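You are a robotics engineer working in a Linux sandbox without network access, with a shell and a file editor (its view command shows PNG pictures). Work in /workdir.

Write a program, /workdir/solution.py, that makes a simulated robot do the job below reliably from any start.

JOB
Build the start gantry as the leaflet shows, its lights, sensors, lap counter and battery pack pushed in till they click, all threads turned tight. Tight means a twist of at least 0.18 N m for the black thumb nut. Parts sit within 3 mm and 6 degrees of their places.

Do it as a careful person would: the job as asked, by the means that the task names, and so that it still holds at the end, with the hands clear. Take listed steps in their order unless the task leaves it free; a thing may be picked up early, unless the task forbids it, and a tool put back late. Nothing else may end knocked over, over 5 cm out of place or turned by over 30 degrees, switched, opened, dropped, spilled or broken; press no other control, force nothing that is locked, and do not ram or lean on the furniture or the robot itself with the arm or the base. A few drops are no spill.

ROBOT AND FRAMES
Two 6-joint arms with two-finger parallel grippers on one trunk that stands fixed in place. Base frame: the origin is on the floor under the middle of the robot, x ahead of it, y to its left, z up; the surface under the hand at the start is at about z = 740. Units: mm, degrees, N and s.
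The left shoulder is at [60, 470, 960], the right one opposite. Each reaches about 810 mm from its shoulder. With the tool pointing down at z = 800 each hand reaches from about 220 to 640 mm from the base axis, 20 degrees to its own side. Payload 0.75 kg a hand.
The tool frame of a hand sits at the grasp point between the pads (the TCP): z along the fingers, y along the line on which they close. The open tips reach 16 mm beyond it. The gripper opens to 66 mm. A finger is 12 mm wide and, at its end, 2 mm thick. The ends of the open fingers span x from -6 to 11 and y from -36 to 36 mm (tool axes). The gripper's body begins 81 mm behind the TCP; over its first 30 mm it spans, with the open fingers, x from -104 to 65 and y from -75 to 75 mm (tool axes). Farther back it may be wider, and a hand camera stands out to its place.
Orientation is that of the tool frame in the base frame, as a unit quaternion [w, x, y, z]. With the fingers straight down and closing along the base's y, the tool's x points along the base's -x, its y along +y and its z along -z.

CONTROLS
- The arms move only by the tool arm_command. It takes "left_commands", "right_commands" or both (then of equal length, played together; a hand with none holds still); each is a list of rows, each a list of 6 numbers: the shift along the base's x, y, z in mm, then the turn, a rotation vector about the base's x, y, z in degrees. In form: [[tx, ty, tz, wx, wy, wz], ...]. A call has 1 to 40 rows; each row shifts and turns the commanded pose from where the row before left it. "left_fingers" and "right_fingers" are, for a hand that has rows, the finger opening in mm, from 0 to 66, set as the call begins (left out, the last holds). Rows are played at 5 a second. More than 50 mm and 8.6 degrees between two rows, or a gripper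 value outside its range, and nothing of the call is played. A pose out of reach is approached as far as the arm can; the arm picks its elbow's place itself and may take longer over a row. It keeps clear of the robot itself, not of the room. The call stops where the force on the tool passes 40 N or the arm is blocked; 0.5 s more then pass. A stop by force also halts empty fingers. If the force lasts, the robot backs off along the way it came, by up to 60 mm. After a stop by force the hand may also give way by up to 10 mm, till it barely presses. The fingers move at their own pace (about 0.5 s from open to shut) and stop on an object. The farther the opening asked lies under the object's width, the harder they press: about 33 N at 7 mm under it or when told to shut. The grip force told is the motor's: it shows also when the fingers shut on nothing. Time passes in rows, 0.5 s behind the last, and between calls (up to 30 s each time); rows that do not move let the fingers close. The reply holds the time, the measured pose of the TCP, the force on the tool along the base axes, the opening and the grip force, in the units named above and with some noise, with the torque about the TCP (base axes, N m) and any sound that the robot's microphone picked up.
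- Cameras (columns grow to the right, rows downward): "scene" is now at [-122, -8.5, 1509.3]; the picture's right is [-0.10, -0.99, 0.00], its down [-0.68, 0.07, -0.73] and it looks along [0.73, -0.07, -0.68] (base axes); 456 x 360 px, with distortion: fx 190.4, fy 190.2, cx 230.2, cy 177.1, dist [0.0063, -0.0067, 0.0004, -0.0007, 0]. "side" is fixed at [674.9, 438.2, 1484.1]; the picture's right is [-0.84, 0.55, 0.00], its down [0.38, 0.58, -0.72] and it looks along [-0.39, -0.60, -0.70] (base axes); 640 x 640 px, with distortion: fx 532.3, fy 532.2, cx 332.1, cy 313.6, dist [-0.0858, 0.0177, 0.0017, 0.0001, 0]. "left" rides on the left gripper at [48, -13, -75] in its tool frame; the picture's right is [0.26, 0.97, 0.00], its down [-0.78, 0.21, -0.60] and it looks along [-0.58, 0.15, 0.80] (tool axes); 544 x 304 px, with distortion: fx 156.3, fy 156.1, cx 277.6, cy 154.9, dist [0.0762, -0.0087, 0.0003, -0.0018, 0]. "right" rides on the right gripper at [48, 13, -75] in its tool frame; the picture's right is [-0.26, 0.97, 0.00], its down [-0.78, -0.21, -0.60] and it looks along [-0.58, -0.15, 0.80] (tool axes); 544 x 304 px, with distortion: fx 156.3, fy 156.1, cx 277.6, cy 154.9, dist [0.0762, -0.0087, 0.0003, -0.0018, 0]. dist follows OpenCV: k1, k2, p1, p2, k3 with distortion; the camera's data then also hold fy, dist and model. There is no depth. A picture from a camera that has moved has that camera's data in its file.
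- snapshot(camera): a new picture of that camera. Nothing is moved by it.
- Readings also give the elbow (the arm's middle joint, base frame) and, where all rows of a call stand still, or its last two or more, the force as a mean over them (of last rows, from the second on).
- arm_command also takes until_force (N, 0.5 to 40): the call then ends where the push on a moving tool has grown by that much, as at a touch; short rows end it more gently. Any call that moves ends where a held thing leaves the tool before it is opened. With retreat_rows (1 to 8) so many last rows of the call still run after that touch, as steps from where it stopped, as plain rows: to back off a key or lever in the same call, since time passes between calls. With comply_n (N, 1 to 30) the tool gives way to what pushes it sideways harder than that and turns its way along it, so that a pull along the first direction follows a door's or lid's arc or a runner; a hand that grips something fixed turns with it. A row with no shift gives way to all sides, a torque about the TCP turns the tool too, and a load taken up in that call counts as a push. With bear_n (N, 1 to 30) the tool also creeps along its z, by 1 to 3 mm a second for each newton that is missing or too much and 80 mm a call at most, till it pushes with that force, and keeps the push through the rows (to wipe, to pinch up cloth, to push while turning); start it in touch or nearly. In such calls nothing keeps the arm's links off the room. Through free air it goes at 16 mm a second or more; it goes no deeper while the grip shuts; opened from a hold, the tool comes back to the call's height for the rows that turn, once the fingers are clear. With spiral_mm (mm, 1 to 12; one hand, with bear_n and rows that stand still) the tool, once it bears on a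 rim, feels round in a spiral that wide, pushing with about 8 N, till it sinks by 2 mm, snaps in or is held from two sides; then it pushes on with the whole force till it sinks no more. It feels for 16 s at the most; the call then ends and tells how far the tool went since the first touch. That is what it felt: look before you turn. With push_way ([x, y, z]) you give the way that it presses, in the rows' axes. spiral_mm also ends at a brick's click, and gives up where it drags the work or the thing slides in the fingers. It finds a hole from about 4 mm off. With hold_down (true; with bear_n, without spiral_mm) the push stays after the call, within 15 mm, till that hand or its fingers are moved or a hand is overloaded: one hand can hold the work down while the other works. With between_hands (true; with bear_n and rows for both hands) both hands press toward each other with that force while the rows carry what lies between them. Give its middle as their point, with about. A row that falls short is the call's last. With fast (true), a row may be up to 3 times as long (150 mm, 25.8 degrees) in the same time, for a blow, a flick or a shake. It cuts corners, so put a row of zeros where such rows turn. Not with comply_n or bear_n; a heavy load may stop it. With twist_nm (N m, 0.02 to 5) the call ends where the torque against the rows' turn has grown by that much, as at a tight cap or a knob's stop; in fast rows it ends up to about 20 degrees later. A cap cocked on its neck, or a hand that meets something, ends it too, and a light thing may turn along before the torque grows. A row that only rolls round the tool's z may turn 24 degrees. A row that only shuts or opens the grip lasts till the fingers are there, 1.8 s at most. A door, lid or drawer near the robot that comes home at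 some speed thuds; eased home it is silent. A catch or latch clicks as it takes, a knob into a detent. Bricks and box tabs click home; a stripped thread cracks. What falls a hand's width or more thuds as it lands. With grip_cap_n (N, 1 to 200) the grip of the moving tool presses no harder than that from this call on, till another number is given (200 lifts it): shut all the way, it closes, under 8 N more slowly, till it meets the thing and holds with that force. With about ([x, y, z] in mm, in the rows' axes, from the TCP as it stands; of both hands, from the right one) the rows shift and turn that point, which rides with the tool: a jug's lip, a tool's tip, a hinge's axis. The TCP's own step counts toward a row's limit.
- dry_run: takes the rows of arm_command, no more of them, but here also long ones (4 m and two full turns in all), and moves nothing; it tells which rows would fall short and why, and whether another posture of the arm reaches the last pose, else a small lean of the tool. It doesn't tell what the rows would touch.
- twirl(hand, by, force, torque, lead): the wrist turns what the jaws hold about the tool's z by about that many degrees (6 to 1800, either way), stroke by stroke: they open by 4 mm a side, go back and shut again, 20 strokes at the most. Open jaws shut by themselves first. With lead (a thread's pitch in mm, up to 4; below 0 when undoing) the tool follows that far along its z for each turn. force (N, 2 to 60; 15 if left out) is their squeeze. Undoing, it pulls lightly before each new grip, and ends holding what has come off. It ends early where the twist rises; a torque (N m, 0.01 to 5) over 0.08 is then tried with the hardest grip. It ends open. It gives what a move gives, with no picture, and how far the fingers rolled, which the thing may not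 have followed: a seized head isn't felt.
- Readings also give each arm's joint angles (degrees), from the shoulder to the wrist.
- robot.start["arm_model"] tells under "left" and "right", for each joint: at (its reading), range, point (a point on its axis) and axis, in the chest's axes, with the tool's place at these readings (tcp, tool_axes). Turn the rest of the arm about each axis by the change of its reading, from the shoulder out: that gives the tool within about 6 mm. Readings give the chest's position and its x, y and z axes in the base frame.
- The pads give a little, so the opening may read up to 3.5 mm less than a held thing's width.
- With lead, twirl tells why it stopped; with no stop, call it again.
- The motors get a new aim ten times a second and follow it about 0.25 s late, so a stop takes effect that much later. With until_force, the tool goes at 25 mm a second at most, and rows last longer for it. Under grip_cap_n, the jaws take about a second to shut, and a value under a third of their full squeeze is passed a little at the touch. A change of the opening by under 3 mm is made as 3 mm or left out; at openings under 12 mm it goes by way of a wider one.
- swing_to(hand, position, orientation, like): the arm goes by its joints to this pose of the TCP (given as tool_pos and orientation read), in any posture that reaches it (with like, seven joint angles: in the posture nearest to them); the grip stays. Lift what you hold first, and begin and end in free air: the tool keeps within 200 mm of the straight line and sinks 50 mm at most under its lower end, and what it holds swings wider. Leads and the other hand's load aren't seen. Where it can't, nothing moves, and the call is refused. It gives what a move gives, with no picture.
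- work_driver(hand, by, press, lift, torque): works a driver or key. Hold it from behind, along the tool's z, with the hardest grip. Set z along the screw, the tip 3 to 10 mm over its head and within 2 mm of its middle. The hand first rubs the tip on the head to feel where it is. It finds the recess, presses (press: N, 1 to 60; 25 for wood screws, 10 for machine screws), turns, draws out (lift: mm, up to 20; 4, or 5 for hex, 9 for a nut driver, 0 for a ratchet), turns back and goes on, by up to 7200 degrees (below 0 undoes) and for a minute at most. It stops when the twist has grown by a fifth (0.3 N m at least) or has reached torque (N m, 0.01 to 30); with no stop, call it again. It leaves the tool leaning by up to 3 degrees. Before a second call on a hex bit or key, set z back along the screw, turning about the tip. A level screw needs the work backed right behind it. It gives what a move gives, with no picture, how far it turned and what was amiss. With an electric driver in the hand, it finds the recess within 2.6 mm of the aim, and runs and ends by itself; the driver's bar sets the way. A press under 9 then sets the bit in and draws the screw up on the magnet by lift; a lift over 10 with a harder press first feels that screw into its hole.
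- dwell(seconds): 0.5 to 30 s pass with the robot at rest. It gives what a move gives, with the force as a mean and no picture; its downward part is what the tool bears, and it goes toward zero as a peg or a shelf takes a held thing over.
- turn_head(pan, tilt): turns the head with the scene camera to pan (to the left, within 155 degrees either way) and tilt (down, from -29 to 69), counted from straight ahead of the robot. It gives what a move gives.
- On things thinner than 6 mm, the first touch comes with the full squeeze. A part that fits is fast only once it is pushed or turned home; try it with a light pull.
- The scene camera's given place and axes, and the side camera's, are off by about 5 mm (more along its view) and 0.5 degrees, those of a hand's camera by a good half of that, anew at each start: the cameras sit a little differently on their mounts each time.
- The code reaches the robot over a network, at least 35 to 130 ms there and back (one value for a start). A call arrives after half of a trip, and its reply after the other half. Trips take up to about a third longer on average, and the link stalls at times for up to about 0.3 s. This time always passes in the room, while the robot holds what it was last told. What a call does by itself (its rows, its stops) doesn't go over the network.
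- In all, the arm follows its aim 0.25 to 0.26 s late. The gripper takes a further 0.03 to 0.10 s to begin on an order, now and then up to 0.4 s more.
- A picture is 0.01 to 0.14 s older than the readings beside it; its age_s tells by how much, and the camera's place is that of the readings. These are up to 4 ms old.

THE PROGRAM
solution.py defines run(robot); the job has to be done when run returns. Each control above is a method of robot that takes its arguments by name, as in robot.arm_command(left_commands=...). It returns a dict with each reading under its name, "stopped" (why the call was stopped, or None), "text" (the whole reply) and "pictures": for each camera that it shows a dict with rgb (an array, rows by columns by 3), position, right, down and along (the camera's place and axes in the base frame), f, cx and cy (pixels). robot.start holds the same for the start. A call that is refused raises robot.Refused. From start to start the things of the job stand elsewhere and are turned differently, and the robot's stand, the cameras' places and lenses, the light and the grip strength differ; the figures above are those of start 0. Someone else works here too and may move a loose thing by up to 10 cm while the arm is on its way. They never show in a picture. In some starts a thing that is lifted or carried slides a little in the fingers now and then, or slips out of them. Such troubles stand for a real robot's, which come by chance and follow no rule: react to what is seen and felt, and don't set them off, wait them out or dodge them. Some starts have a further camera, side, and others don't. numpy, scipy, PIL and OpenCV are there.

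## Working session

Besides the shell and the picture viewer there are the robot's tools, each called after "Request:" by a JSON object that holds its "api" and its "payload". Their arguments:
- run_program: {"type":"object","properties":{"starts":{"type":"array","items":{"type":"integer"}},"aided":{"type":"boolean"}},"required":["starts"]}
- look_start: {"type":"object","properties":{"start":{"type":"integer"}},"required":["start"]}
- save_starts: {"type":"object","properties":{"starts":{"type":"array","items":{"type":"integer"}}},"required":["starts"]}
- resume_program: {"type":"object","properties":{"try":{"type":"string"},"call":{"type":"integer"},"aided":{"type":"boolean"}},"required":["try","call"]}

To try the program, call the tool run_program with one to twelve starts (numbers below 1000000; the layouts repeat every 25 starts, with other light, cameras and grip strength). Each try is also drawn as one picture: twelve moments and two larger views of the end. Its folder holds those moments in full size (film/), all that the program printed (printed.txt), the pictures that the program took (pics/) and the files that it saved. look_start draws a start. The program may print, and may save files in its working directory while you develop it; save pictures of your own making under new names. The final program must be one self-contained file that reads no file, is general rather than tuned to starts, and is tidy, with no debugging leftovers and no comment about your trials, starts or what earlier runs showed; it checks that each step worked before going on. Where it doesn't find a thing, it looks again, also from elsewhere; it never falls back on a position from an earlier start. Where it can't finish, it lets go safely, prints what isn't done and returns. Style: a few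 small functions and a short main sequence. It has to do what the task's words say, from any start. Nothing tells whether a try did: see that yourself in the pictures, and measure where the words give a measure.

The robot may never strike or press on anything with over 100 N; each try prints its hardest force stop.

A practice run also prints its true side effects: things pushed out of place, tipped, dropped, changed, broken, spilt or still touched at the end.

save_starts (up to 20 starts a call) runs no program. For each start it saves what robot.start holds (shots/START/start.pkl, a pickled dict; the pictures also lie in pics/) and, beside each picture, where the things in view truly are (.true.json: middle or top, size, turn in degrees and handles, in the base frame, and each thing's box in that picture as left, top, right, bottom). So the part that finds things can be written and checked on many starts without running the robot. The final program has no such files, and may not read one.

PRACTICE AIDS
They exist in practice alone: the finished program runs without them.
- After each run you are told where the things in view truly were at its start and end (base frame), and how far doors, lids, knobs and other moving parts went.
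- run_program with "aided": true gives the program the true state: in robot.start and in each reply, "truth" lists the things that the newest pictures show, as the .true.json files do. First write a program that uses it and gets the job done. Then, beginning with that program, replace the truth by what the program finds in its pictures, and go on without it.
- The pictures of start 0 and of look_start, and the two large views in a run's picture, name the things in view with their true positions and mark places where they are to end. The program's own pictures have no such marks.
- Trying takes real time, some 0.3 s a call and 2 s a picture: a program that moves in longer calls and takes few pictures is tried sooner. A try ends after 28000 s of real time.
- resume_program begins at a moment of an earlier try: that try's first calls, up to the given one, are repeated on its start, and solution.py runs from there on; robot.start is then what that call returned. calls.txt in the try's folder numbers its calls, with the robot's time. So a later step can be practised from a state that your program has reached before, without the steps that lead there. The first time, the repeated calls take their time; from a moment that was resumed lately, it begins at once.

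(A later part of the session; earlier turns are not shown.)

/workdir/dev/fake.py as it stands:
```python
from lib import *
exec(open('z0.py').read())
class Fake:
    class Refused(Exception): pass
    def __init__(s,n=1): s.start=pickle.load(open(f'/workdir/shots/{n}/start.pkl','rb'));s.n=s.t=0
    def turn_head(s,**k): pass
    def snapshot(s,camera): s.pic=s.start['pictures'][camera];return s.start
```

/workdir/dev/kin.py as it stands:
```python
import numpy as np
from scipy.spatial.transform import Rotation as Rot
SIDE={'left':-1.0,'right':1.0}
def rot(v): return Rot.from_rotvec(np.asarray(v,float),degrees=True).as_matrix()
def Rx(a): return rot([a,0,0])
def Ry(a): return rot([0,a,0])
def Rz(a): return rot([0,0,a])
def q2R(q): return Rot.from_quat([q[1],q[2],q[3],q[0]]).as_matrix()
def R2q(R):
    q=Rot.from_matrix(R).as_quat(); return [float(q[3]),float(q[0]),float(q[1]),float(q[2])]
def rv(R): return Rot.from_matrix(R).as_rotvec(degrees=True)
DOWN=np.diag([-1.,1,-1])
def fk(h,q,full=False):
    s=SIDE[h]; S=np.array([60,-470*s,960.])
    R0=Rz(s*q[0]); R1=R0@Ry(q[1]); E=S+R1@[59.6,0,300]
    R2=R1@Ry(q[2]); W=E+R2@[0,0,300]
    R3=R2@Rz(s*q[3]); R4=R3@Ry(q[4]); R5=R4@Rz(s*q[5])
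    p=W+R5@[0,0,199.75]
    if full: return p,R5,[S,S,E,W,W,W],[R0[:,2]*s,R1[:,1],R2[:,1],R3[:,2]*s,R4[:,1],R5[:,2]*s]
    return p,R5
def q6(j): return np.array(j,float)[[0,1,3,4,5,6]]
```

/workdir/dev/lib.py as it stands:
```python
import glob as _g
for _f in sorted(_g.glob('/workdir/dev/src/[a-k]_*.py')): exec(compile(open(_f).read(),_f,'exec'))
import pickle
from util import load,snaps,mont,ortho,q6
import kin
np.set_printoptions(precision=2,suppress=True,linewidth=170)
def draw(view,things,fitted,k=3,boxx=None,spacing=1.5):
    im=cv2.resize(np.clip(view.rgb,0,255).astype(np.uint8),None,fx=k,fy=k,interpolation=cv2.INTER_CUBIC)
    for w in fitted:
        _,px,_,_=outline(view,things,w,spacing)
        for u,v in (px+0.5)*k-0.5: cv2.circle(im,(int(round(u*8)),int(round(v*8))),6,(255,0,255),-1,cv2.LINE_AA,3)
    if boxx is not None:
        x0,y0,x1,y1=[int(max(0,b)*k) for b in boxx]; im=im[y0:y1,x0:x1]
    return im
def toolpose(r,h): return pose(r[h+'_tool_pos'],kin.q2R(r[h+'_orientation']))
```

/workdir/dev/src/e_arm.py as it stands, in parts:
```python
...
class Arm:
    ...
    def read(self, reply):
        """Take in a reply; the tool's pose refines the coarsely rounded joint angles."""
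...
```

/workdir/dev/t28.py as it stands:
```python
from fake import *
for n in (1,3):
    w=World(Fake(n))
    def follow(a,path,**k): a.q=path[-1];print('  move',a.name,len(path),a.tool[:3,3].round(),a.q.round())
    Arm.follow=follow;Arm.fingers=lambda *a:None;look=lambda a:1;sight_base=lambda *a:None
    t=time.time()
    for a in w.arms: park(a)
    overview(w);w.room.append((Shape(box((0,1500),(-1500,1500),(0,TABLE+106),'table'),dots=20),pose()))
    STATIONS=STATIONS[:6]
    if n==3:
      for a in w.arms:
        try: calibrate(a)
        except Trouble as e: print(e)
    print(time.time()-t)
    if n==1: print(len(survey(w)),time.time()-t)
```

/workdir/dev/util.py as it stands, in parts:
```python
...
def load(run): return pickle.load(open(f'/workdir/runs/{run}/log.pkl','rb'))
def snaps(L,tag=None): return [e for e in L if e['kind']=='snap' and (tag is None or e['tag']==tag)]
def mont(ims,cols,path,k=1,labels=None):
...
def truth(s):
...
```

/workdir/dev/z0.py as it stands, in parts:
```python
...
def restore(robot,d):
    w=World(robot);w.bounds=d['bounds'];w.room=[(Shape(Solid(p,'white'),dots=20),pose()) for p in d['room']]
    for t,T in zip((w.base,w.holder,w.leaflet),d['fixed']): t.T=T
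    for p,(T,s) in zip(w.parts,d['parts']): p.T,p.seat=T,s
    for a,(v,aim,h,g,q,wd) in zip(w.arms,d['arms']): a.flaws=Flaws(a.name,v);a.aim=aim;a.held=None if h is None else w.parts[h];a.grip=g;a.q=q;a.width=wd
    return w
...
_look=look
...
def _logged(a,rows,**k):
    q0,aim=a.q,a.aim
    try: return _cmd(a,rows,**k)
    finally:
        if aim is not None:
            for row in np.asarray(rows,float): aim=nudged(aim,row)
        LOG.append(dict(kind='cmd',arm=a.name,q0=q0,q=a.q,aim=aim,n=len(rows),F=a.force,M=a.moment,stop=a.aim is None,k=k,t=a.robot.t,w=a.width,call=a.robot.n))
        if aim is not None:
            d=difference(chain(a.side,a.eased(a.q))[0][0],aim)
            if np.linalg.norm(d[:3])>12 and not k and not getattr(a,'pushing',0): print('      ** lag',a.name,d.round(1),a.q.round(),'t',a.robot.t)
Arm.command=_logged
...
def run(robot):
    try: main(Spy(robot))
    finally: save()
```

```bash
cd /workdir/dev; sed -i '1s/.*/exec(open("lib.py").read())/' fake.py; sed -i '1s/.*/exec(open("fake.py").read())/' t28.py; python t28.py
```

```text
  move left 19 [ 270.  470. 1000.] [  0. -27. 128.   0.  80.   0.]
  move right 7 [ 270. -470. 1000.] [  0. -27. 128.   0.  80.   0.]
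1.0310921669006348
  move left 8 [256. 298. 894.] [ 26.  -8. 135.  24.  56.  12.]
  move left 7 [397. 275. 894.] [ 21.  10. 114.  24.  52.  36.]
  move left 7 [551. 250. 894.] [19. 31. 80. 16. 55. 72.]
  move left 6 [551.  95. 894.] [35. 46. 52.  9. 64. 92.]
  move left 8 [489.  95. 894.] [ 34.  48.  49.  20.  82. 122.]
  move left 7 [323.  76. 894.] [ 48.  30.  81.  20.  74. 102.]
  move left 8 [247. -35. 894.] [67. 29. 83. 10. 50. 92.]
  move left 6 [397. -35. 894.] [52. 45. 54. 13. 65. 78.]
  move left 12 [558. -11. 894.] [ 40.  52.  47.  18.  44. 121.]
  move left 22 [ 270.  470. 1000.] [  0. -27. 128.   0.  80.   0.]
  move right 12 [ 406. -223.  894.] [26. 20. 98. 22. 65. 16.]
  move right 7 [ 275. -239.  894.] [ 36.   6. 119.  20.  65.  -4.]
  move right 6 [ 256. -322.  894.] [ 42.   1. 125.  -6.  73.  15.]
  move right 6 [ 406. -322.  894.] [ 29.  22.  95. -10.  80.   2.]
  move right 9 [ 547. -500.  894.] [  4.  31.  79. -21.  73. -49.]
  move right 6 [ 452. -459.  894.] [ 15.  31.  86. -27.  93. -39.]
  move right 5 [ 342. -499.  894.] [  5.  19. 108. -16.  91. -50.]
16 3.675529718399048
  move left 17 [ 270.  470. 1000.] [  0. -27. 128.   0.  80.   0.]
  move right 10 [ 270. -470. 1000.] [  0. -27. 128.   0.  80.   0.]
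  move left 22 [467.  10. 895.] [50. 49. 45. -5. 72. 21.]
  move left 4 [497.  49. 885.] [ 51.  49.  50. -23.  70.  32.]
  move left 7 [448. -17. 925.] [49. 47. 44.  9. 71. 22.]
  move left 3 [448. -17. 880.] [49. 49. 50. 10. 64. 21.]
  move left 3 [448. -17. 925.] [49. 47. 44.  9. 71. 22.]
  move left 14 [447. -21. 895.] [ 66.  47.  64. -61.  58.  95.]
  move left 5 [438.  -9. 995.] [ 66.  37.  63. -56.  65.  84.]
  move left 22 [485.  60. 880.] [ 44.  52.  41.  -0.  81. -56.]
  move left 35 [477.  20. 980.] [ 45.  34.  60.   9.  57. 142.]
  move left 5 [487.   9. 880.] [ 45.  42.  65.  11.  44. 139.]
  move left 3 [487.   9. 925.] [ 45.  39.  61.  10.  51. 141.]
  move left 24 [467.  10. 895.] [50. 49. 45. -5. 72. 21.]
  move left 4 [497.  49. 885.] [ 51.  49.  50. -23.  70.  32.]
  move left 7 [448. -17. 925.] [49. 47. 44.  9. 71. 22.]
  move left 3 [448. -17. 880.] [49. 49. 50. 10. 64. 21.]
  move left 3 [448. -17. 925.] [49. 47. 44.  9. 71. 22.]
  move left 14 [447. -21. 895.] [ 66.  47.  64. -61.  58.  95.]
  move left 5 [438.  -9. 995.] [ 66.  37.  63. -56.  65.  84.]
  move left 22 [485.  60. 880.] [ 44.  52.  41.  -0.  81. -56.]
  move left 35 [477.  20. 980.] [ 45.  34.  60.   9.  57. 142.]
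  move left 5 [487.   9. 880.] [ 45.  42.  65.  11.  44. 139.]
the left hand does not see the base well enough
  move left 21 [ 270.  470. 1000.] [  0. -27. 128.   0.  80.   0.]
  move right 18 [ 477. -121.  895.] [41. 32. 77. -3. 57. 12.]
  move right 5 [ 497. -171.  885.] [ 42.  30.  85. -25.  52.  30.]
  move right 7 [467. -81. 925.] [40. 33. 70. 13. 61. 10.]
  move right 3 [467. -81. 880.] [40. 36. 74. 14. 55.  8.]
  move right 13 [ 436. -111.  995.] [ 59.  17.  97. -63.  52.  95.]
  move right 5 [ 447. -101.  895.] [ 59.  29. 100. -75.  47. 112.]
  move right 7 [ 411. -135. 1065.] [ 61.   6.  98. -57.  58.  85.]
  move right 22 [ 517. -151.  880.] [ 35.  42.  59.   0.  73. -65.]
  move right 36 [ 475. -140.  980.] [ 34.  18.  87.  17.  50. 126.]
  move right 5 [ 487. -131.  880.] [ 34.  28.  91.  22.  36. 119.]
  move right 3 [ 487. -131.  925.] [ 34.  24.  88.  19.  42. 123.]
  move right 24 [ 477. -121.  895.] [41. 32. 77. -3. 57. 12.]
  move right 5 [ 497. -171.  885.] [ 42.  30.  85. -25.  52.  30.]
  move right 7 [467. -81. 925.] [40. 33. 70. 13. 61. 10.]
  move right 3 [467. -81. 880.] [40. 36. 74. 14. 55.  8.]
  move right 13 [ 436. -111.  995.] [ 59.  17.  97. -63.  52.  95.]
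  move right 5 [ 447. -101.  895.] [ 59.  29. 100. -75.  47. 112.]
  move right 7 [ 411. -135. 1065.] [ 61.   6.  98. -57.  58.  85.]
  move right 22 [ 517. -151.  880.] [ 35.  42.  59.   0.  73. -65.]
  move right 36 [ 475. -140.  980.] [ 34.  18.  87.  17.  50. 126.]
  move right 5 [ 487. -131.  880.] [ 34.  28.  91.  22.  36. 119.]
the right hand does not see the base well enough
4.593684673309326
```

Request:
{"api": "run_program", "payload": {"starts": [100,101,102,103,104,105,107,109,111,112,113,116], "aided": true}}

```text
start 100: the program ran to its end; ended at 181 s after 100 calls; force stops 0; side effects: none; picture: runs/019_start100/film.png
truly, at the start (base frame, mm): gantry beam middle [324.0, -45.0, 748.0], turned -92.0 degrees; gantry post middle [398.0, 12.0, 793.0], turned -108.0 degrees; gantry post middle [487.0, 140.0, 793.0], turned -100.0 degrees; black thumb nut middle [363.0, 184.0, 747.0], turned 1.0 degrees; black thumb nut middle [420.0, 96.0, 747.0], turned -172.0 degrees; lane sensor middle [512.0, -538.0, 750.0], turned 150.0 degrees; lane sensor middle [347.0, -271.0, 750.0], turned 15.0 degrees; red start light middle [401.0, -483.0, 752.0], turned -39.0 degrees; yellow start light middle [288.0, -489.0, 752.0], turned -80.0 degrees; green start light middle [512.0, -477.0, 752.0], turned -106.0 degrees; lap counter middle [456.0, -482.0, 749.0], turned 10.0 degrees; battery pack middle [529.0, -362.0, 749.0], turned 173.0 degrees; leaflet middle [673.0, -361.0, 873.0], turned -87.0 degrees; start line base middle [485.0, -115.0, 753.0], turned -90.0 degrees
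truly, at the end (base frame, mm): gantry beam middle [324.0, -45.0, 748.0], turned -92.0 degrees; gantry post middle [398.0, 12.0, 793.0], turned -108.0 degrees; gantry post middle [487.0, 140.0, 793.0], turned -100.0 degrees; black thumb nut middle [363.0, 184.0, 747.0], turned 1.0 degrees; black thumb nut middle [420.0, 96.0, 747.0], turned -172.0 degrees; lane sensor middle [512.0, -538.0, 750.0], turned 150.0 degrees; lane sensor middle [347.0, -271.0, 750.0], turned 15.0 degrees; red start light middle [401.0, -483.0, 752.0], turned -39.0 degrees; yellow start light middle [288.0, -489.0, 752.0], turned -80.0 degrees; green start light middle [512.0, -477.0, 752.0], turned -106.0 degrees; lap counter middle [456.0, -482.0, 749.0], turned 10.0 degrees; battery pack middle [529.0, -362.0, 749.0], turned 173.0 degrees; leaflet middle [673.0, -361.0, 873.0], turned -87.0 degrees; start line base middle [485.0, -115.0, 753.0], turned -90.0 degrees
      ** lag left [ -1.2   2.1 -12.5   1.4   0.7   0.1] [56. 48. 43.  6. 73. 31.] t 26.0
      ** lag left [ 1.6 -0.1 11.9 -0.7 -0.7 -0.1] [56. 49. 50.  6. 65. 29.] t 27.6
      ** lag left [-0.2 -2.5 14.4 -0.9 -0.1 -0. ] [ 73.  53.  53. -58.  70.  94.] t 36.2
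      ** lag left [ 1.4 -2.7 12.8 -0.6 -0.5 -0.1] [ 53.  45.  60.   4.  48. 151.] t 57.6
CHECKPOINT cal call 53 t 110.3 cpu 17
15 views
CHECKPOINT survey call 100 t 180.8 cpu 22

start 101: the program ran to its end; ended at 183 s after 103 calls; force stops 0; side effects: none; picture: runs/019_start101/film.png
truly, at the start (base frame, mm): gantry beam middle [262.0, -22.0, 748.0], turned -85.0 degrees; gantry post middle [401.0, 189.0, 793.0], turned -120.0 degrees; gantry post middle [451.0, 249.0, 793.0], turned -108.0 degrees; black thumb nut middle [395.0, 322.0, 747.0], turned 41.0 degrees; black thumb nut middle [268.0, 300.0, 747.0], turned 126.0 degrees; lane sensor middle [378.0, -431.0, 750.0], turned -69.0 degrees; lane sensor middle [254.0, -433.0, 750.0], turned 68.0 degrees; red start light middle [429.0, -453.0, 752.0], turned 144.0 degrees; yellow start light middle [487.0, -337.0, 752.0], turned 139.0 degrees; green start light middle [267.0, -325.0, 752.0], turned 122.0 degrees; lap counter middle [428.0, -314.0, 769.0], turned -90.0 degrees; battery pack middle [269.0, -245.0, 749.0], turned -24.0 degrees; start line base middle [435.0, -65.0, 753.0], turned -90.0 degrees; leaflet middle [626.0, -285.0, 873.0], turned -90.0 degrees
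truly, at the end (base frame, mm): gantry beam middle [262.0, -22.0, 748.0], turned -85.0 degrees; gantry post middle [401.0, 189.0, 793.0], turned -120.0 degrees; gantry post middle [451.0, 249.0, 793.0], turned -108.0 degrees; black thumb nut middle [395.0, 322.0, 747.0], turned 41.0 degrees; black thumb nut middle [268.0, 300.0, 747.0], turned 126.0 degrees; lane sensor middle [378.0, -431.0, 750.0], turned -69.0 degrees; lane sensor middle [254.0, -433.0, 750.0], turned 68.0 degrees; red start light middle [429.0, -453.0, 752.0], turned 144.0 degrees; yellow start light middle [487.0, -337.0, 752.0], turned 139.0 degrees; green start light middle [267.0, -325.0, 752.0], turned 122.0 degrees; lap counter middle [428.0, -314.0, 769.0], turned -90.0 degrees; battery pack middle [269.0, -245.0, 749.0], turned -24.0 degrees; leaflet middle [626.0, -285.0, 873.0], turned -90.0 degrees
      ** lag left [ 1.7 -0.6 12.7 -0.6 -0.7  0. ] [57. 41. 64.  9. 57. 29.] t 27.9
CHECKPOINT cal call 53 t 110.0 cpu 17
16 views
CHECKPOINT survey call 103 t 183.2 cpu 23

start 102: the program ran to its end; ended at 177 s after 98 calls; force stops 0; side effects: none; picture: runs/019_start102/film.png
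truly, at the start (base frame, mm): gantry beam middle [329.0, -67.0, 748.0], turned -89.0 degrees; gantry post middle [398.0, 145.0, 793.0], turned -77.0 degrees; gantry post middle [353.0, 245.0, 793.0], turned -63.0 degrees; black thumb nut middle [533.0, 174.0, 747.0], turned 93.0 degrees; black thumb nut middle [289.0, 262.0, 747.0], turned 53.0 degrees; lane sensor middle [473.0, -452.0, 750.0], turned 115.0 degrees; lane sensor middle [273.0, -334.0, 750.0], turned 171.0 degrees; red start light middle [235.0, -198.0, 752.0], turned 162.0 degrees; yellow start light middle [356.0, -477.0, 752.0], turned 158.0 degrees; green start light middle [405.0, -468.0, 752.0], turned -19.0 degrees; lap counter middle [283.0, -441.0, 763.0], turned 94.0 degrees; battery pack middle [250.0, -243.0, 749.0], turned -90.0 degrees; leaflet middle [633.0, -178.0, 873.0], turned -91.0 degrees; start line base middle [435.0, -65.0, 753.0], turned -90.0 degrees
truly, at the end (base frame, mm): gantry beam middle [329.0, -67.0, 748.0], turned -89.0 degrees; gantry post middle [398.0, 145.0, 793.0], turned -77.0 degrees; gantry post middle [353.0, 245.0, 793.0], turned -63.0 degrees; black thumb nut middle [533.0, 174.0, 747.0], turned 93.0 degrees; black thumb nut middle [289.0, 262.0, 747.0], turned 53.0 degrees; lane sensor middle [473.0, -452.0, 750.0], turned 115.0 degrees; lane sensor middle [273.0, -334.0, 750.0], turned 171.0 degrees; red start light middle [235.0, -198.0, 752.0], turned 162.0 degrees; yellow start light middle [356.0, -477.0, 752.0], turned 158.0 degrees; green start light middle [405.0, -468.0, 752.0], turned -19.0 degrees; lap counter middle [283.0, -441.0, 763.0], turned 94.0 degrees; battery pack middle [250.0, -243.0, 749.0], turned -90.0 degrees; leaflet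 middle [633.0, -178.0, 873.0], turned -91.0 degrees; start line base middle [435.0, -65.0, 753.0], turned -90.0 degrees
      ** lag left [ -0.7  -1.8 -12.4   0.9   0.6  -0.3] [57. 36. 55.  7. 72. 33.] t 32.5
CHECKPOINT cal call 51 t 109.0 cpu 17
15 views
CHECKPOINT survey call 98 t 176.6 cpu 22

start 103: the program ran to its end; ended at 184 s after 99 calls; force stops 0; side effects: none; picture: runs/019_start103/film.png
truly, at the start (base frame, mm): gantry beam middle [422.0, 3.0, 748.0], turned -84.0 degrees; gantry post middle [576.0, 206.0, 793.0], turned -109.0 degrees; gantry post middle [486.0, 279.0, 793.0], turned -79.0 degrees; black thumb nut middle [373.0, 210.0, 747.0], turned 112.0 degrees; black thumb nut middle [375.0, 317.0, 747.0], turned 83.0 degrees; lane sensor middle [333.0, -360.0, 750.0], turned 103.0 degrees; lane sensor middle [504.0, -330.0, 763.0], turned -113.0 degrees; red start light middle [439.0, -452.0, 752.0], turned -20.0 degrees; yellow start light middle [361.0, -453.0, 752.0], turned -31.0 degrees; green start light middle [338.0, -228.0, 752.0], turned -155.0 degrees; lap counter middle [596.0, -309.0, 749.0], turned 98.0 degrees; battery pack middle [360.0, -100.0, 749.0], turned -80.0 degrees; start line base middle [535.0, -65.0, 753.0], turned -90.0 degrees; leaflet middle [734.0, -277.0, 873.0], turned -88.0 degrees
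truly, at the end (base frame, mm): gantry beam middle [422.0, 3.0, 748.0], turned -84.0 degrees; gantry post middle [576.0, 206.0, 793.0], turned -109.0 degrees; gantry post middle [486.0, 279.0, 793.0], turned -79.0 degrees; black thumb nut middle [373.0, 210.0, 747.0], turned 112.0 degrees; black thumb nut middle [375.0, 317.0, 747.0], turned 83.0 degrees; lane sensor middle [333.0, -360.0, 750.0], turned 103.0 degrees; lane sensor middle [504.0, -330.0, 763.0], turned -113.0 degrees; red start light middle [439.0, -452.0, 752.0], turned -20.0 degrees; yellow start light middle [361.0, -453.0, 752.0], turned -31.0 degrees; green start light middle [338.0, -228.0, 752.0], turned -155.0 degrees; lap counter middle [596.0, -309.0, 749.0], turned 98.0 degrees; battery pack middle [360.0, -100.0, 749.0], turned -80.0 degrees; leaflet middle [734.0, -277.0, 873.0], turned -88.0 degrees
      ** lag left [-0.2 -1.3 12.4 -0.9 -0.6  0.1] [47. 49. 49. 15. 66. 20.] t 29.2
      ** lag left [ 0.1 -1.9 12.5 -1.  -0.4 -0. ] [ 64.  47.  64. -56.  60.  95.] t 38.7
      ** lag left [  1.2   0.6 -12.2   1.2   0.1   0.2] [ 64.  38.  62. -51.  67.  84.] t 43.0
CHECKPOINT cal call 52 t 113.3 cpu 18
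15 views
CHECKPOINT survey call 99 t 183.9 cpu 23

start 104: the program ran to its end; ended at 178 s after 102 calls; force stops 0; side effects: none; picture: runs/019_start104/film.png
truly, at the start (base frame, mm): gantry beam middle [260.0, -31.0, 748.0], turned -94.0 degrees; gantry post middle [486.0, 139.0, 793.0], turned -89.0 degrees; gantry post middle [540.0, 220.0, 793.0], turned -67.0 degrees; black thumb nut middle [300.0, 253.0, 747.0], turned 134.0 degrees; black thumb nut middle [528.0, 293.0, 747.0], turned -153.0 degrees; lane sensor middle [325.0, -61.0, 750.0], turned 147.0 degrees; lane sensor middle [418.0, -504.0, 750.0], turned -74.0 degrees; red start light middle [263.0, -508.0, 752.0], turned -170.0 degrees; yellow start light middle [456.0, -438.0, 752.0], turned -43.0 degrees; green start light middle [427.0, -305.0, 766.0], turned 27.0 degrees; lap counter middle [244.0, -326.0, 749.0], turned 57.0 degrees; battery pack middle [294.0, -466.0, 749.0], turned -89.0 degrees; start line base middle [435.0, -65.0, 753.0], turned -90.0 degrees; leaflet middle [604.0, -294.0, 873.0], turned -89.0 degrees
truly, at the end (base frame, mm): gantry beam middle [260.0, -31.0, 748.0], turned -94.0 degrees; gantry post middle [486.0, 139.0, 793.0], turned -89.0 degrees; gantry post middle [540.0, 220.0, 793.0], turned -67.0 degrees; black thumb nut middle [300.0, 253.0, 747.0], turned 134.0 degrees; black thumb nut middle [528.0, 293.0, 747.0], turned -153.0 degrees; lane sensor middle [325.0, -61.0, 750.0], turned 147.0 degrees; lane sensor middle [418.0, -504.0, 750.0], turned -74.0 degrees; red start light middle [263.0, -508.0, 752.0], turned -170.0 degrees; yellow start light middle [456.0, -438.0, 752.0], turned -43.0 degrees; green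 start light middle [427.0, -305.0, 766.0], turned 27.0 degrees; lap counter middle [244.0, -326.0, 749.0], turned 57.0 degrees; battery pack middle [294.0, -466.0, 749.0], turned -89.0 degrees; leaflet middle [604.0, -294.0, 873.0], turned -89.0 degrees
      ** lag left [ 0.7 -1.7 12.2 -1.  -0.6 -0.1] [59. 42. 63.  5. 55. 24.] t 27.4
CHECKPOINT cal call 54 t 110.5 cpu 18
15 views
CHECKPOINT survey call 102 t 177.7 cpu 22

start 105: the program ran to its end; ended at 184 s after 101 calls; force stops 0; side effects: none; picture: runs/019_start105/film.png
truly, at the start (base frame, mm): gantry beam middle [312.0, -76.0, 748.0], turned -100.0 degrees; gantry post middle [315.0, 157.0, 793.0], turned -130.0 degrees; gantry post middle [354.0, 230.0, 793.0], turned -75.0 degrees; black thumb nut middle [525.0, 134.0, 747.0], turned -130.0 degrees; black thumb nut middle [415.0, 163.0, 747.0], turned 131.0 degrees; lane sensor middle [235.0, -300.0, 750.0], turned -163.0 degrees; lane sensor middle [344.0, -439.0, 749.0], turned -123.0 degrees; red start light middle [401.0, -430.0, 752.0], turned -73.0 degrees; yellow start light middle [446.0, -443.0, 752.0], turned -118.0 degrees; green start light middle [273.0, -341.0, 752.0], turned 160.0 degrees; lap counter middle [428.0, -314.0, 769.0], turned -90.0 degrees; battery pack middle [369.0, -492.0, 749.0], turned 81.0 degrees; start line base middle [435.0, -65.0, 753.0], turned -90.0 degrees; leaflet middle [627.0, -289.0, 873.0], turned -88.0 degrees
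truly, at the end (base frame, mm): gantry beam middle [312.0, -76.0, 748.0], turned -100.0 degrees; gantry post middle [315.0, 157.0, 793.0], turned -130.0 degrees; gantry post middle [354.0, 230.0, 793.0], turned -75.0 degrees; black thumb nut middle [525.0, 134.0, 747.0], turned -130.0 degrees; black thumb nut middle [415.0, 163.0, 747.0], turned 131.0 degrees; lane sensor middle [235.0, -300.0, 750.0], turned -163.0 degrees; lane sensor middle [344.0, -439.0, 749.0], turned -123.0 degrees; red start light middle [401.0, -430.0, 752.0], turned -73.0 degrees; yellow start light middle [446.0, -443.0, 752.0], turned -118.0 degrees; green start light middle [273.0, -341.0, 752.0], turned 160.0 degrees; lap counter middle [428.0, -314.0, 769.0], turned -90.0 degrees; battery pack middle [369.0, -492.0, 749.0], turned 81.0 degrees; leaflet middle [627.0, -289.0, 873.0], turned -88.0 degrees; start line base middle [435.0, -65.0, 753.0], turned -90.0 degrees
      ** lag left [ -0.8   2.9 -13.9   0.9   0.5   0. ] [58. 41. 57.  4. 66. 31.] t 32.2
CHECKPOINT cal call 54 t 113.4 cpu 17
15 views
CHECKPOINT survey call 101 t 183.5 cpu 23

start 107: the program ran to its end; ended at 165 s after 91 calls; force stops 0; side effects: none; picture: runs/019_start107/film.png
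truly, at the start (base frame, mm): gantry beam middle [228.0, 22.0, 748.0], turned -96.0 degrees; gantry post middle [497.0, 102.0, 793.0], turned -96.0 degrees; gantry post middle [417.0, 285.0, 793.0], turned -57.0 degrees; black thumb nut middle [328.0, 148.0, 747.0], turned 42.0 degrees; black thumb nut middle [341.0, 246.0, 747.0], turned -122.0 degrees; lane sensor middle [267.0, -188.0, 750.0], turned -21.0 degrees; lane sensor middle [443.0, -407.0, 750.0], turned -129.0 degrees; red start light middle [201.0, -303.0, 752.0], turned 139.0 degrees; yellow start light middle [205.0, -352.0, 752.0], turned 180.0 degrees; green start light middle [328.0, -438.0, 752.0], turned -117.0 degrees; lap counter middle [421.0, -287.0, 752.0], turned 103.0 degrees; battery pack middle [369.0, -487.0, 749.0], turned -40.0 degrees; start line base middle [385.0, -65.0, 753.0], turned -90.0 degrees; leaflet middle [582.0, -293.0, 873.0], turned -89.0 degrees
truly, at the end (base frame, mm): gantry beam middle [228.0, 22.0, 748.0], turned -96.0 degrees; gantry post middle [497.0, 102.0, 793.0], turned -96.0 degrees; gantry post middle [417.0, 285.0, 793.0], turned -57.0 degrees; black thumb nut middle [328.0, 148.0, 747.0], turned 42.0 degrees; black thumb nut middle [341.0, 246.0, 747.0], turned -122.0 degrees; lane sensor middle [267.0, -188.0, 750.0], turned -21.0 degrees; lane sensor middle [443.0, -407.0, 750.0], turned -129.0 degrees; red start light middle [201.0, -303.0, 752.0], turned 139.0 degrees; yellow start light middle [205.0, -352.0, 752.0], turned 180.0 degrees; green start light middle [328.0, -438.0, 752.0], turned -117.0 degrees; lap counter middle [421.0, -287.0, 752.0], turned 103.0 degrees; battery pack middle [369.0, -487.0, 749.0], turned -40.0 degrees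; leaflet middle [582.0, -293.0, 873.0], turned -89.0 degrees; start line base middle [385.0, -65.0, 753.0], turned -90.0 degrees
      ** lag left [ -1.6  -0.1 -12.4   1.    0.7  -0.2] [62. 29. 67.  5. 64. 36.] t 31.1
CHECKPOINT cal call 53 t 107.9 cpu 17
12 views
CHECKPOINT survey call 91 t 164.6 cpu 22

start 109: the program ran to its end; ended at 183 s after 100 calls; force stops 0; side effects: none; picture: runs/019_start109/film.png
truly, at the start (base frame, mm): gantry beam middle [299.0, -25.0, 748.0], turned 107.0 degrees; gantry post middle [536.0, 128.0, 793.0], turned -111.0 degrees; gantry post middle [523.0, 224.0, 793.0], turned -64.0 degrees; black thumb nut middle [405.0, 276.0, 747.0], turned 62.0 degrees; black thumb nut middle [448.0, 206.0, 747.0], turned -87.0 degrees; lane sensor middle [329.0, -240.0, 750.0], turned -177.0 degrees; lane sensor middle [455.0, -399.0, 754.0], turned -41.0 degrees; red start light middle [373.0, -445.0, 752.0], turned -178.0 degrees; yellow start light middle [298.0, -446.0, 752.0], turned 178.0 degrees; green start light middle [353.0, -478.0, 752.0], turned -83.0 degrees; lap counter middle [243.0, -265.0, 749.0], turned 91.0 degrees; battery pack middle [475.0, -327.0, 751.0], turned -33.0 degrees; start line base middle [435.0, -65.0, 753.0], turned -90.0 degrees; leaflet middle [622.0, -338.0, 873.0], turned -90.0 degrees
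truly, at the end (base frame, mm): gantry beam middle [299.0, -25.0, 748.0], turned 107.0 degrees; gantry post middle [536.0, 128.0, 793.0], turned -111.0 degrees; gantry post middle [523.0, 224.0, 793.0], turned -64.0 degrees; black thumb nut middle [405.0, 276.0, 747.0], turned 62.0 degrees; black thumb nut middle [448.0, 206.0, 747.0], turned -87.0 degrees; lane sensor middle [329.0, -240.0, 750.0], turned -177.0 degrees; lane sensor middle [455.0, -399.0, 754.0], turned -41.0 degrees; red start light middle [373.0, -445.0, 752.0], turned -178.0 degrees; yellow start light middle [298.0, -446.0, 752.0], turned 178.0 degrees; green start light middle [353.0, -478.0, 752.0], turned -83.0 degrees; lap counter middle [243.0, -265.0, 749.0], turned 91.0 degrees; battery pack middle [475.0, -327.0, 751.0], turned -33.0 degrees; leaflet middle [622.0, -338.0, 873.0], turned -90.0 degrees; start line base middle [435.0, -65.0, 753.0], turned -90.0 degrees
      ** lag left [ -1.6   1.4 -12.3   1.1   0.8  -0.2] [58. 42. 54.  3. 69. 24.] t 31.9
CHECKPOINT cal call 53 t 112.4 cpu 18
15 views
CHECKPOINT survey call 100 t 182.5 cpu 23

start 111: the program ran to its end; ended at 186 s after 105 calls; force stops 0; side effects: none; picture: runs/019_start111/film.png
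truly, at the start (base frame, mm): gantry beam middle [291.0, -157.0, 748.0], turned -108.0 degrees; gantry post middle [318.0, 93.0, 793.0], turned -117.0 degrees; gantry post middle [321.0, 194.0, 793.0], turned -57.0 degrees; black thumb nut middle [267.0, 176.0, 747.0], turned -117.0 degrees; black thumb nut middle [451.0, 185.0, 747.0], turned 147.0 degrees; lane sensor middle [572.0, -78.0, 750.0], turned -91.0 degrees; lane sensor middle [496.0, -432.0, 750.0], turned 74.0 degrees; red start light middle [316.0, -471.0, 752.0], turned 72.0 degrees; yellow start light middle [255.0, -381.0, 752.0], turned 80.0 degrees; green start light middle [344.0, -518.0, 752.0], turned -54.0 degrees; lap counter middle [485.0, -334.0, 751.0], turned -164.0 degrees; battery pack middle [426.0, -515.0, 749.0], turned -39.0 degrees; start line base middle [435.0, -115.0, 753.0], turned -90.0 degrees; leaflet middle [637.0, -334.0, 873.0], turned -89.0 degrees
truly, at the end (base frame, mm): gantry beam middle [291.0, -157.0, 748.0], turned -108.0 degrees; gantry post middle [318.0, 93.0, 793.0], turned -117.0 degrees; gantry post middle [321.0, 194.0, 793.0], turned -57.0 degrees; black thumb nut middle [267.0, 176.0, 747.0], turned -117.0 degrees; black thumb nut middle [451.0, 185.0, 747.0], turned 147.0 degrees; lane sensor middle [572.0, -78.0, 750.0], turned -91.0 degrees; lane sensor middle [496.0, -432.0, 750.0], turned 74.0 degrees; red start light middle [316.0, -471.0, 752.0], turned 72.0 degrees; yellow start light middle [255.0, -381.0, 752.0], turned 80.0 degrees; green start light middle [344.0, -518.0, 752.0], turned -54.0 degrees; lap counter middle [485.0, -334.0, 751.0], turned -164.0 degrees; battery pack middle [426.0, -515.0, 749.0], turned -39.0 degrees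; leaflet middle [637.0, -334.0, 873.0], turned -89.0 degrees
      ** lag left [ -0.5   1.1 -13.7   1.    0.7  -0.1] [58. 47. 44.  9. 70. 31.] t 32.2
      ** lag left [ 0.2 -1.8 12.6 -0.8 -0.7 -0.3] [ 56.  37.  74.   6.  40. 152.] t 58.3
CHECKPOINT cal call 54 t 111.6 cpu 17
16 views
CHECKPOINT survey call 105 t 185.9 cpu 22

start 112: the program ran to its end; ended at 180 s after 104 calls; force stops 0; side effects: none; picture: runs/019_start112/film.png
truly, at the start (base frame, mm): gantry beam middle [319.0, -95.0, 748.0], turned -99.0 degrees; gantry post middle [333.0, 189.0, 793.0], turned -75.0 degrees; gantry post middle [484.0, 201.0, 793.0], turned -82.0 degrees; black thumb nut middle [395.0, 221.0, 747.0], turned -108.0 degrees; black thumb nut middle [445.0, 273.0, 747.0], turned -27.0 degrees; lane sensor middle [291.0, 107.0, 750.0], turned 164.0 degrees; lane sensor middle [385.0, -489.0, 750.0], turned -137.0 degrees; red start light middle [269.0, -411.0, 752.0], turned 157.0 degrees; yellow start light middle [439.0, -479.0, 752.0], turned 87.0 degrees; green start light middle [277.0, -308.0, 752.0], turned 73.0 degrees; lap counter middle [405.0, -336.0, 766.0], turned -90.0 degrees; battery pack middle [486.0, -309.0, 749.0], turned 33.0 degrees; start line base middle [435.0, -65.0, 753.0], turned -90.0 degrees; leaflet middle [626.0, -285.0, 873.0], turned -90.0 degrees
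truly, at the end (base frame, mm): gantry beam middle [319.0, -95.0, 748.0], turned -99.0 degrees; gantry post middle [333.0, 189.0, 793.0], turned -75.0 degrees; gantry post middle [484.0, 201.0, 793.0], turned -82.0 degrees; black thumb nut middle [395.0, 221.0, 747.0], turned -108.0 degrees; black thumb nut middle [445.0, 273.0, 747.0], turned -27.0 degrees; lane sensor middle [291.0, 107.0, 750.0], turned 164.0 degrees; lane sensor middle [385.0, -489.0, 750.0], turned -137.0 degrees; red start light middle [269.0, -411.0, 752.0], turned 157.0 degrees; yellow start light middle [439.0, -479.0, 752.0], turned 87.0 degrees; green start light middle [277.0, -308.0, 752.0], turned 73.0 degrees; lap counter middle [405.0, -336.0, 766.0], turned -90.0 degrees; battery pack middle [486.0, -309.0, 749.0], turned 33.0 degrees; leaflet middle [626.0, -285.0, 873.0], turned -90.0 degrees
CHECKPOINT cal call 53 t 107.8 cpu 17
16 views
CHECKPOINT survey call 104 t 179.6 cpu 22

start 113: the program ran to its end; ended at 176 s after 101 calls; force stops 0; side effects: none; picture: runs/019_start113/film.png
truly, at the start (base frame, mm): gantry beam middle [268.0, -1.0, 748.0], turned 93.0 degrees; gantry post middle [373.0, 149.0, 793.0], turned -89.0 degrees; gantry post middle [531.0, 275.0, 793.0], turned -54.0 degrees; black thumb nut middle [357.0, 231.0, 747.0], turned 26.0 degrees; black thumb nut middle [489.0, 172.0, 747.0], turned -120.0 degrees; lane sensor middle [481.0, -376.0, 750.0], turned 32.0 degrees; lane sensor middle [496.0, -297.0, 750.0], turned 29.0 degrees; red start light middle [464.0, -449.0, 752.0], turned -17.0 degrees; yellow start light middle [388.0, -449.0, 752.0], turned -33.0 degrees; green start light middle [409.0, -292.0,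 766.0], turned -106.0 degrees; lap counter middle [249.0, -418.0, 749.0], turned 84.0 degrees; battery pack middle [262.0, -224.0, 749.0], turned -4.0 degrees; start line base middle [435.0, -65.0, 753.0], turned -90.0 degrees; leaflet middle [632.0, -293.0, 873.0], turned -91.0 degrees
truly, at the end (base frame, mm): gantry beam middle [268.0, -1.0, 748.0], turned 93.0 degrees; gantry post middle [373.0, 149.0, 793.0], turned -89.0 degrees; gantry post middle [531.0, 275.0, 793.0], turned -54.0 degrees; black thumb nut middle [357.0, 231.0, 747.0], turned 26.0 degrees; black thumb nut middle [489.0, 172.0, 747.0], turned -120.0 degrees; lane sensor middle [481.0, -376.0, 750.0], turned 32.0 degrees; lane sensor middle [496.0, -297.0, 750.0], turned 29.0 degrees; red start light middle [464.0, -449.0, 752.0], turned -17.0 degrees; yellow start light middle [388.0, -449.0, 752.0], turned -33.0 degrees; green start light middle [409.0, -292.0, 766.0], turned -106.0 degrees; lap counter middle [249.0, -418.0, 749.0], turned 84.0 degrees; battery pack middle [262.0, -224.0, 749.0], turned -4.0 degrees; leaflet middle [632.0, -293.0, 873.0], turned -91.0 degrees; start line base middle [435.0, -65.0, 753.0], turned -90.0 degrees
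      ** lag left [ -0.4   1.1 -13.3   1.    0.6  -0. ] [57. 39. 59.  7. 62. 29.] t 30.9
CHECKPOINT cal call 54 t 109.4 cpu 17
15 views
CHECKPOINT survey call 101 t 175.9 cpu 22

start 116: the program ran to its end; ended at 184 s after 103 calls; force stops 0; side effects: none; picture: runs/019_start116/film.png
truly, at the start (base frame, mm): gantry beam middle [328.0, 33.0, 748.0], turned -96.0 degrees; gantry post middle [546.0, 197.0, 793.0], turned -58.0 degrees; gantry post middle [417.0, 269.0, 793.0], turned -93.0 degrees; black thumb nut middle [582.0, 149.0, 747.0], turned -92.0 degrees; black thumb nut middle [335.0, 245.0, 747.0], turned -179.0 degrees; lane sensor middle [255.0, -151.0, 750.0], turned 17.0 degrees; lane sensor middle [265.0, -270.0, 750.0], turned 48.0 degrees; red start light middle [425.0, -450.0, 752.0], turned -35.0 degrees; yellow start light middle [444.0, -357.0, 756.0], turned -41.0 degrees; green start light middle [375.0, -369.0, 773.0], turned -125.0 degrees; lap counter middle [469.0, -284.0, 752.0], turned -158.0 degrees; battery pack middle [492.0, -380.0, 749.0], turned 169.0 degrees; leaflet middle [626.0, -285.0, 873.0], turned -90.0 degrees; start line base middle [435.0, -65.0, 753.0], turned -90.0 degrees
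truly, at the end (base frame, mm): gantry beam middle [328.0, 33.0, 748.0], turned -96.0 degrees; gantry post middle [546.0, 197.0, 793.0], turned -58.0 degrees; gantry post middle [417.0, 269.0, 793.0], turned -93.0 degrees; black thumb nut middle [582.0, 149.0, 747.0], turned -92.0 degrees; black thumb nut middle [335.0, 245.0, 747.0], turned -179.0 degrees; lane sensor middle [255.0, -151.0, 750.0], turned 17.0 degrees; lane sensor middle [265.0, -270.0, 750.0], turned 48.0 degrees; red start light middle [425.0, -450.0, 752.0], turned -35.0 degrees; yellow start light middle [444.0, -357.0, 756.0], turned -41.0 degrees; green start light middle [375.0, -369.0, 773.0], turned -125.0 degrees; lap counter middle [469.0, -284.0, 752.0], turned -158.0 degrees; battery pack middle [492.0, -380.0, 749.0], turned 169.0 degrees; leaflet middle [626.0, -285.0, 873.0], turned -90.0 degrees
      ** lag left [ 2.1 -1.3 13.1 -0.6 -0.8 -0.3] [57. 42. 62.  8. 58. 30.] t 27.7
      ** lag left [ -1.4   1.  -13.7   1.2   0.8  -0.2] [57. 41. 57.  7. 65. 30.] t 31.7
CHECKPOINT cal call 53 t 111.0 cpu 17
16 views
CHECKPOINT survey call 103 t 183.6 cpu 23
```

```bash
cd /workdir/dev; sed -i 's/if np.linalg.norm(d\[:3\])>12 and/if np.linalg.norm(d[:3])>20 and/' z0.py; cat >> fake.py <<'E'
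import util
def reload_view(w,e):
    for a,s in zip(w.arms,e['state']['arms']): a.q=s[4]
    a=w.arms[e['cam']=='right'];a.q=e['q'];a.width=e['width']
    class R:
        def dwell(s,**k): pass
        def snapshot(s,camera): return dict(pictures={camera:e['pic']})
    r,rd=a.robot,a.read;a.robot=R();a.read=lambda x:0;v=_look(a);a.robot=r;del a.read;return v
def surveyed(run):
    L=load(run);n=int(run.split('start')[1]);w=restore(Fake(n%25),pickle.load(open(f'/workdir/runs/{run}/state_survey.pkl','rb')));w.room=w.room[:3]
    S=snaps(L);k=[e['tag'] for e in S].index('look_at');return w,[reload_view(w,e) for e in S[k:]],n
def truths(run):
    import re
    txt=open(f'/workdir/runs/{run}/printed.txt').read()
    return util.truth(int(run.split('start')[1]))
E
cat > t29.py <<'E'
exec(open("fake.py").read())
w,V,n=surveyed('019_start116')
mont([np.clip(v.rgb,0,255).astype(np.uint8) for v in V],4,'../v/a.png',k=0.8)
for a in w.arms: print(a.flaws.values)
E
python t29.py
```

```text
[ 0.58 -0.01 -0.42 -0.36 -0.47 -0.55 -0.    0.   -0.01 -0.13 -0.09  0.05 -0.09  7.1  -2.18  1.48  0.28 -1.69 -0.08  0.3   0.18]
[-1.08  0.2  -0.64  2.66 -0.77  2.49 -0.   -0.03 -0.05 -0.23  0.11  0.23 -9.3   2.11 -2.2   1.35 -1.39 -4.48  0.25 -0.15 -0.12]
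```

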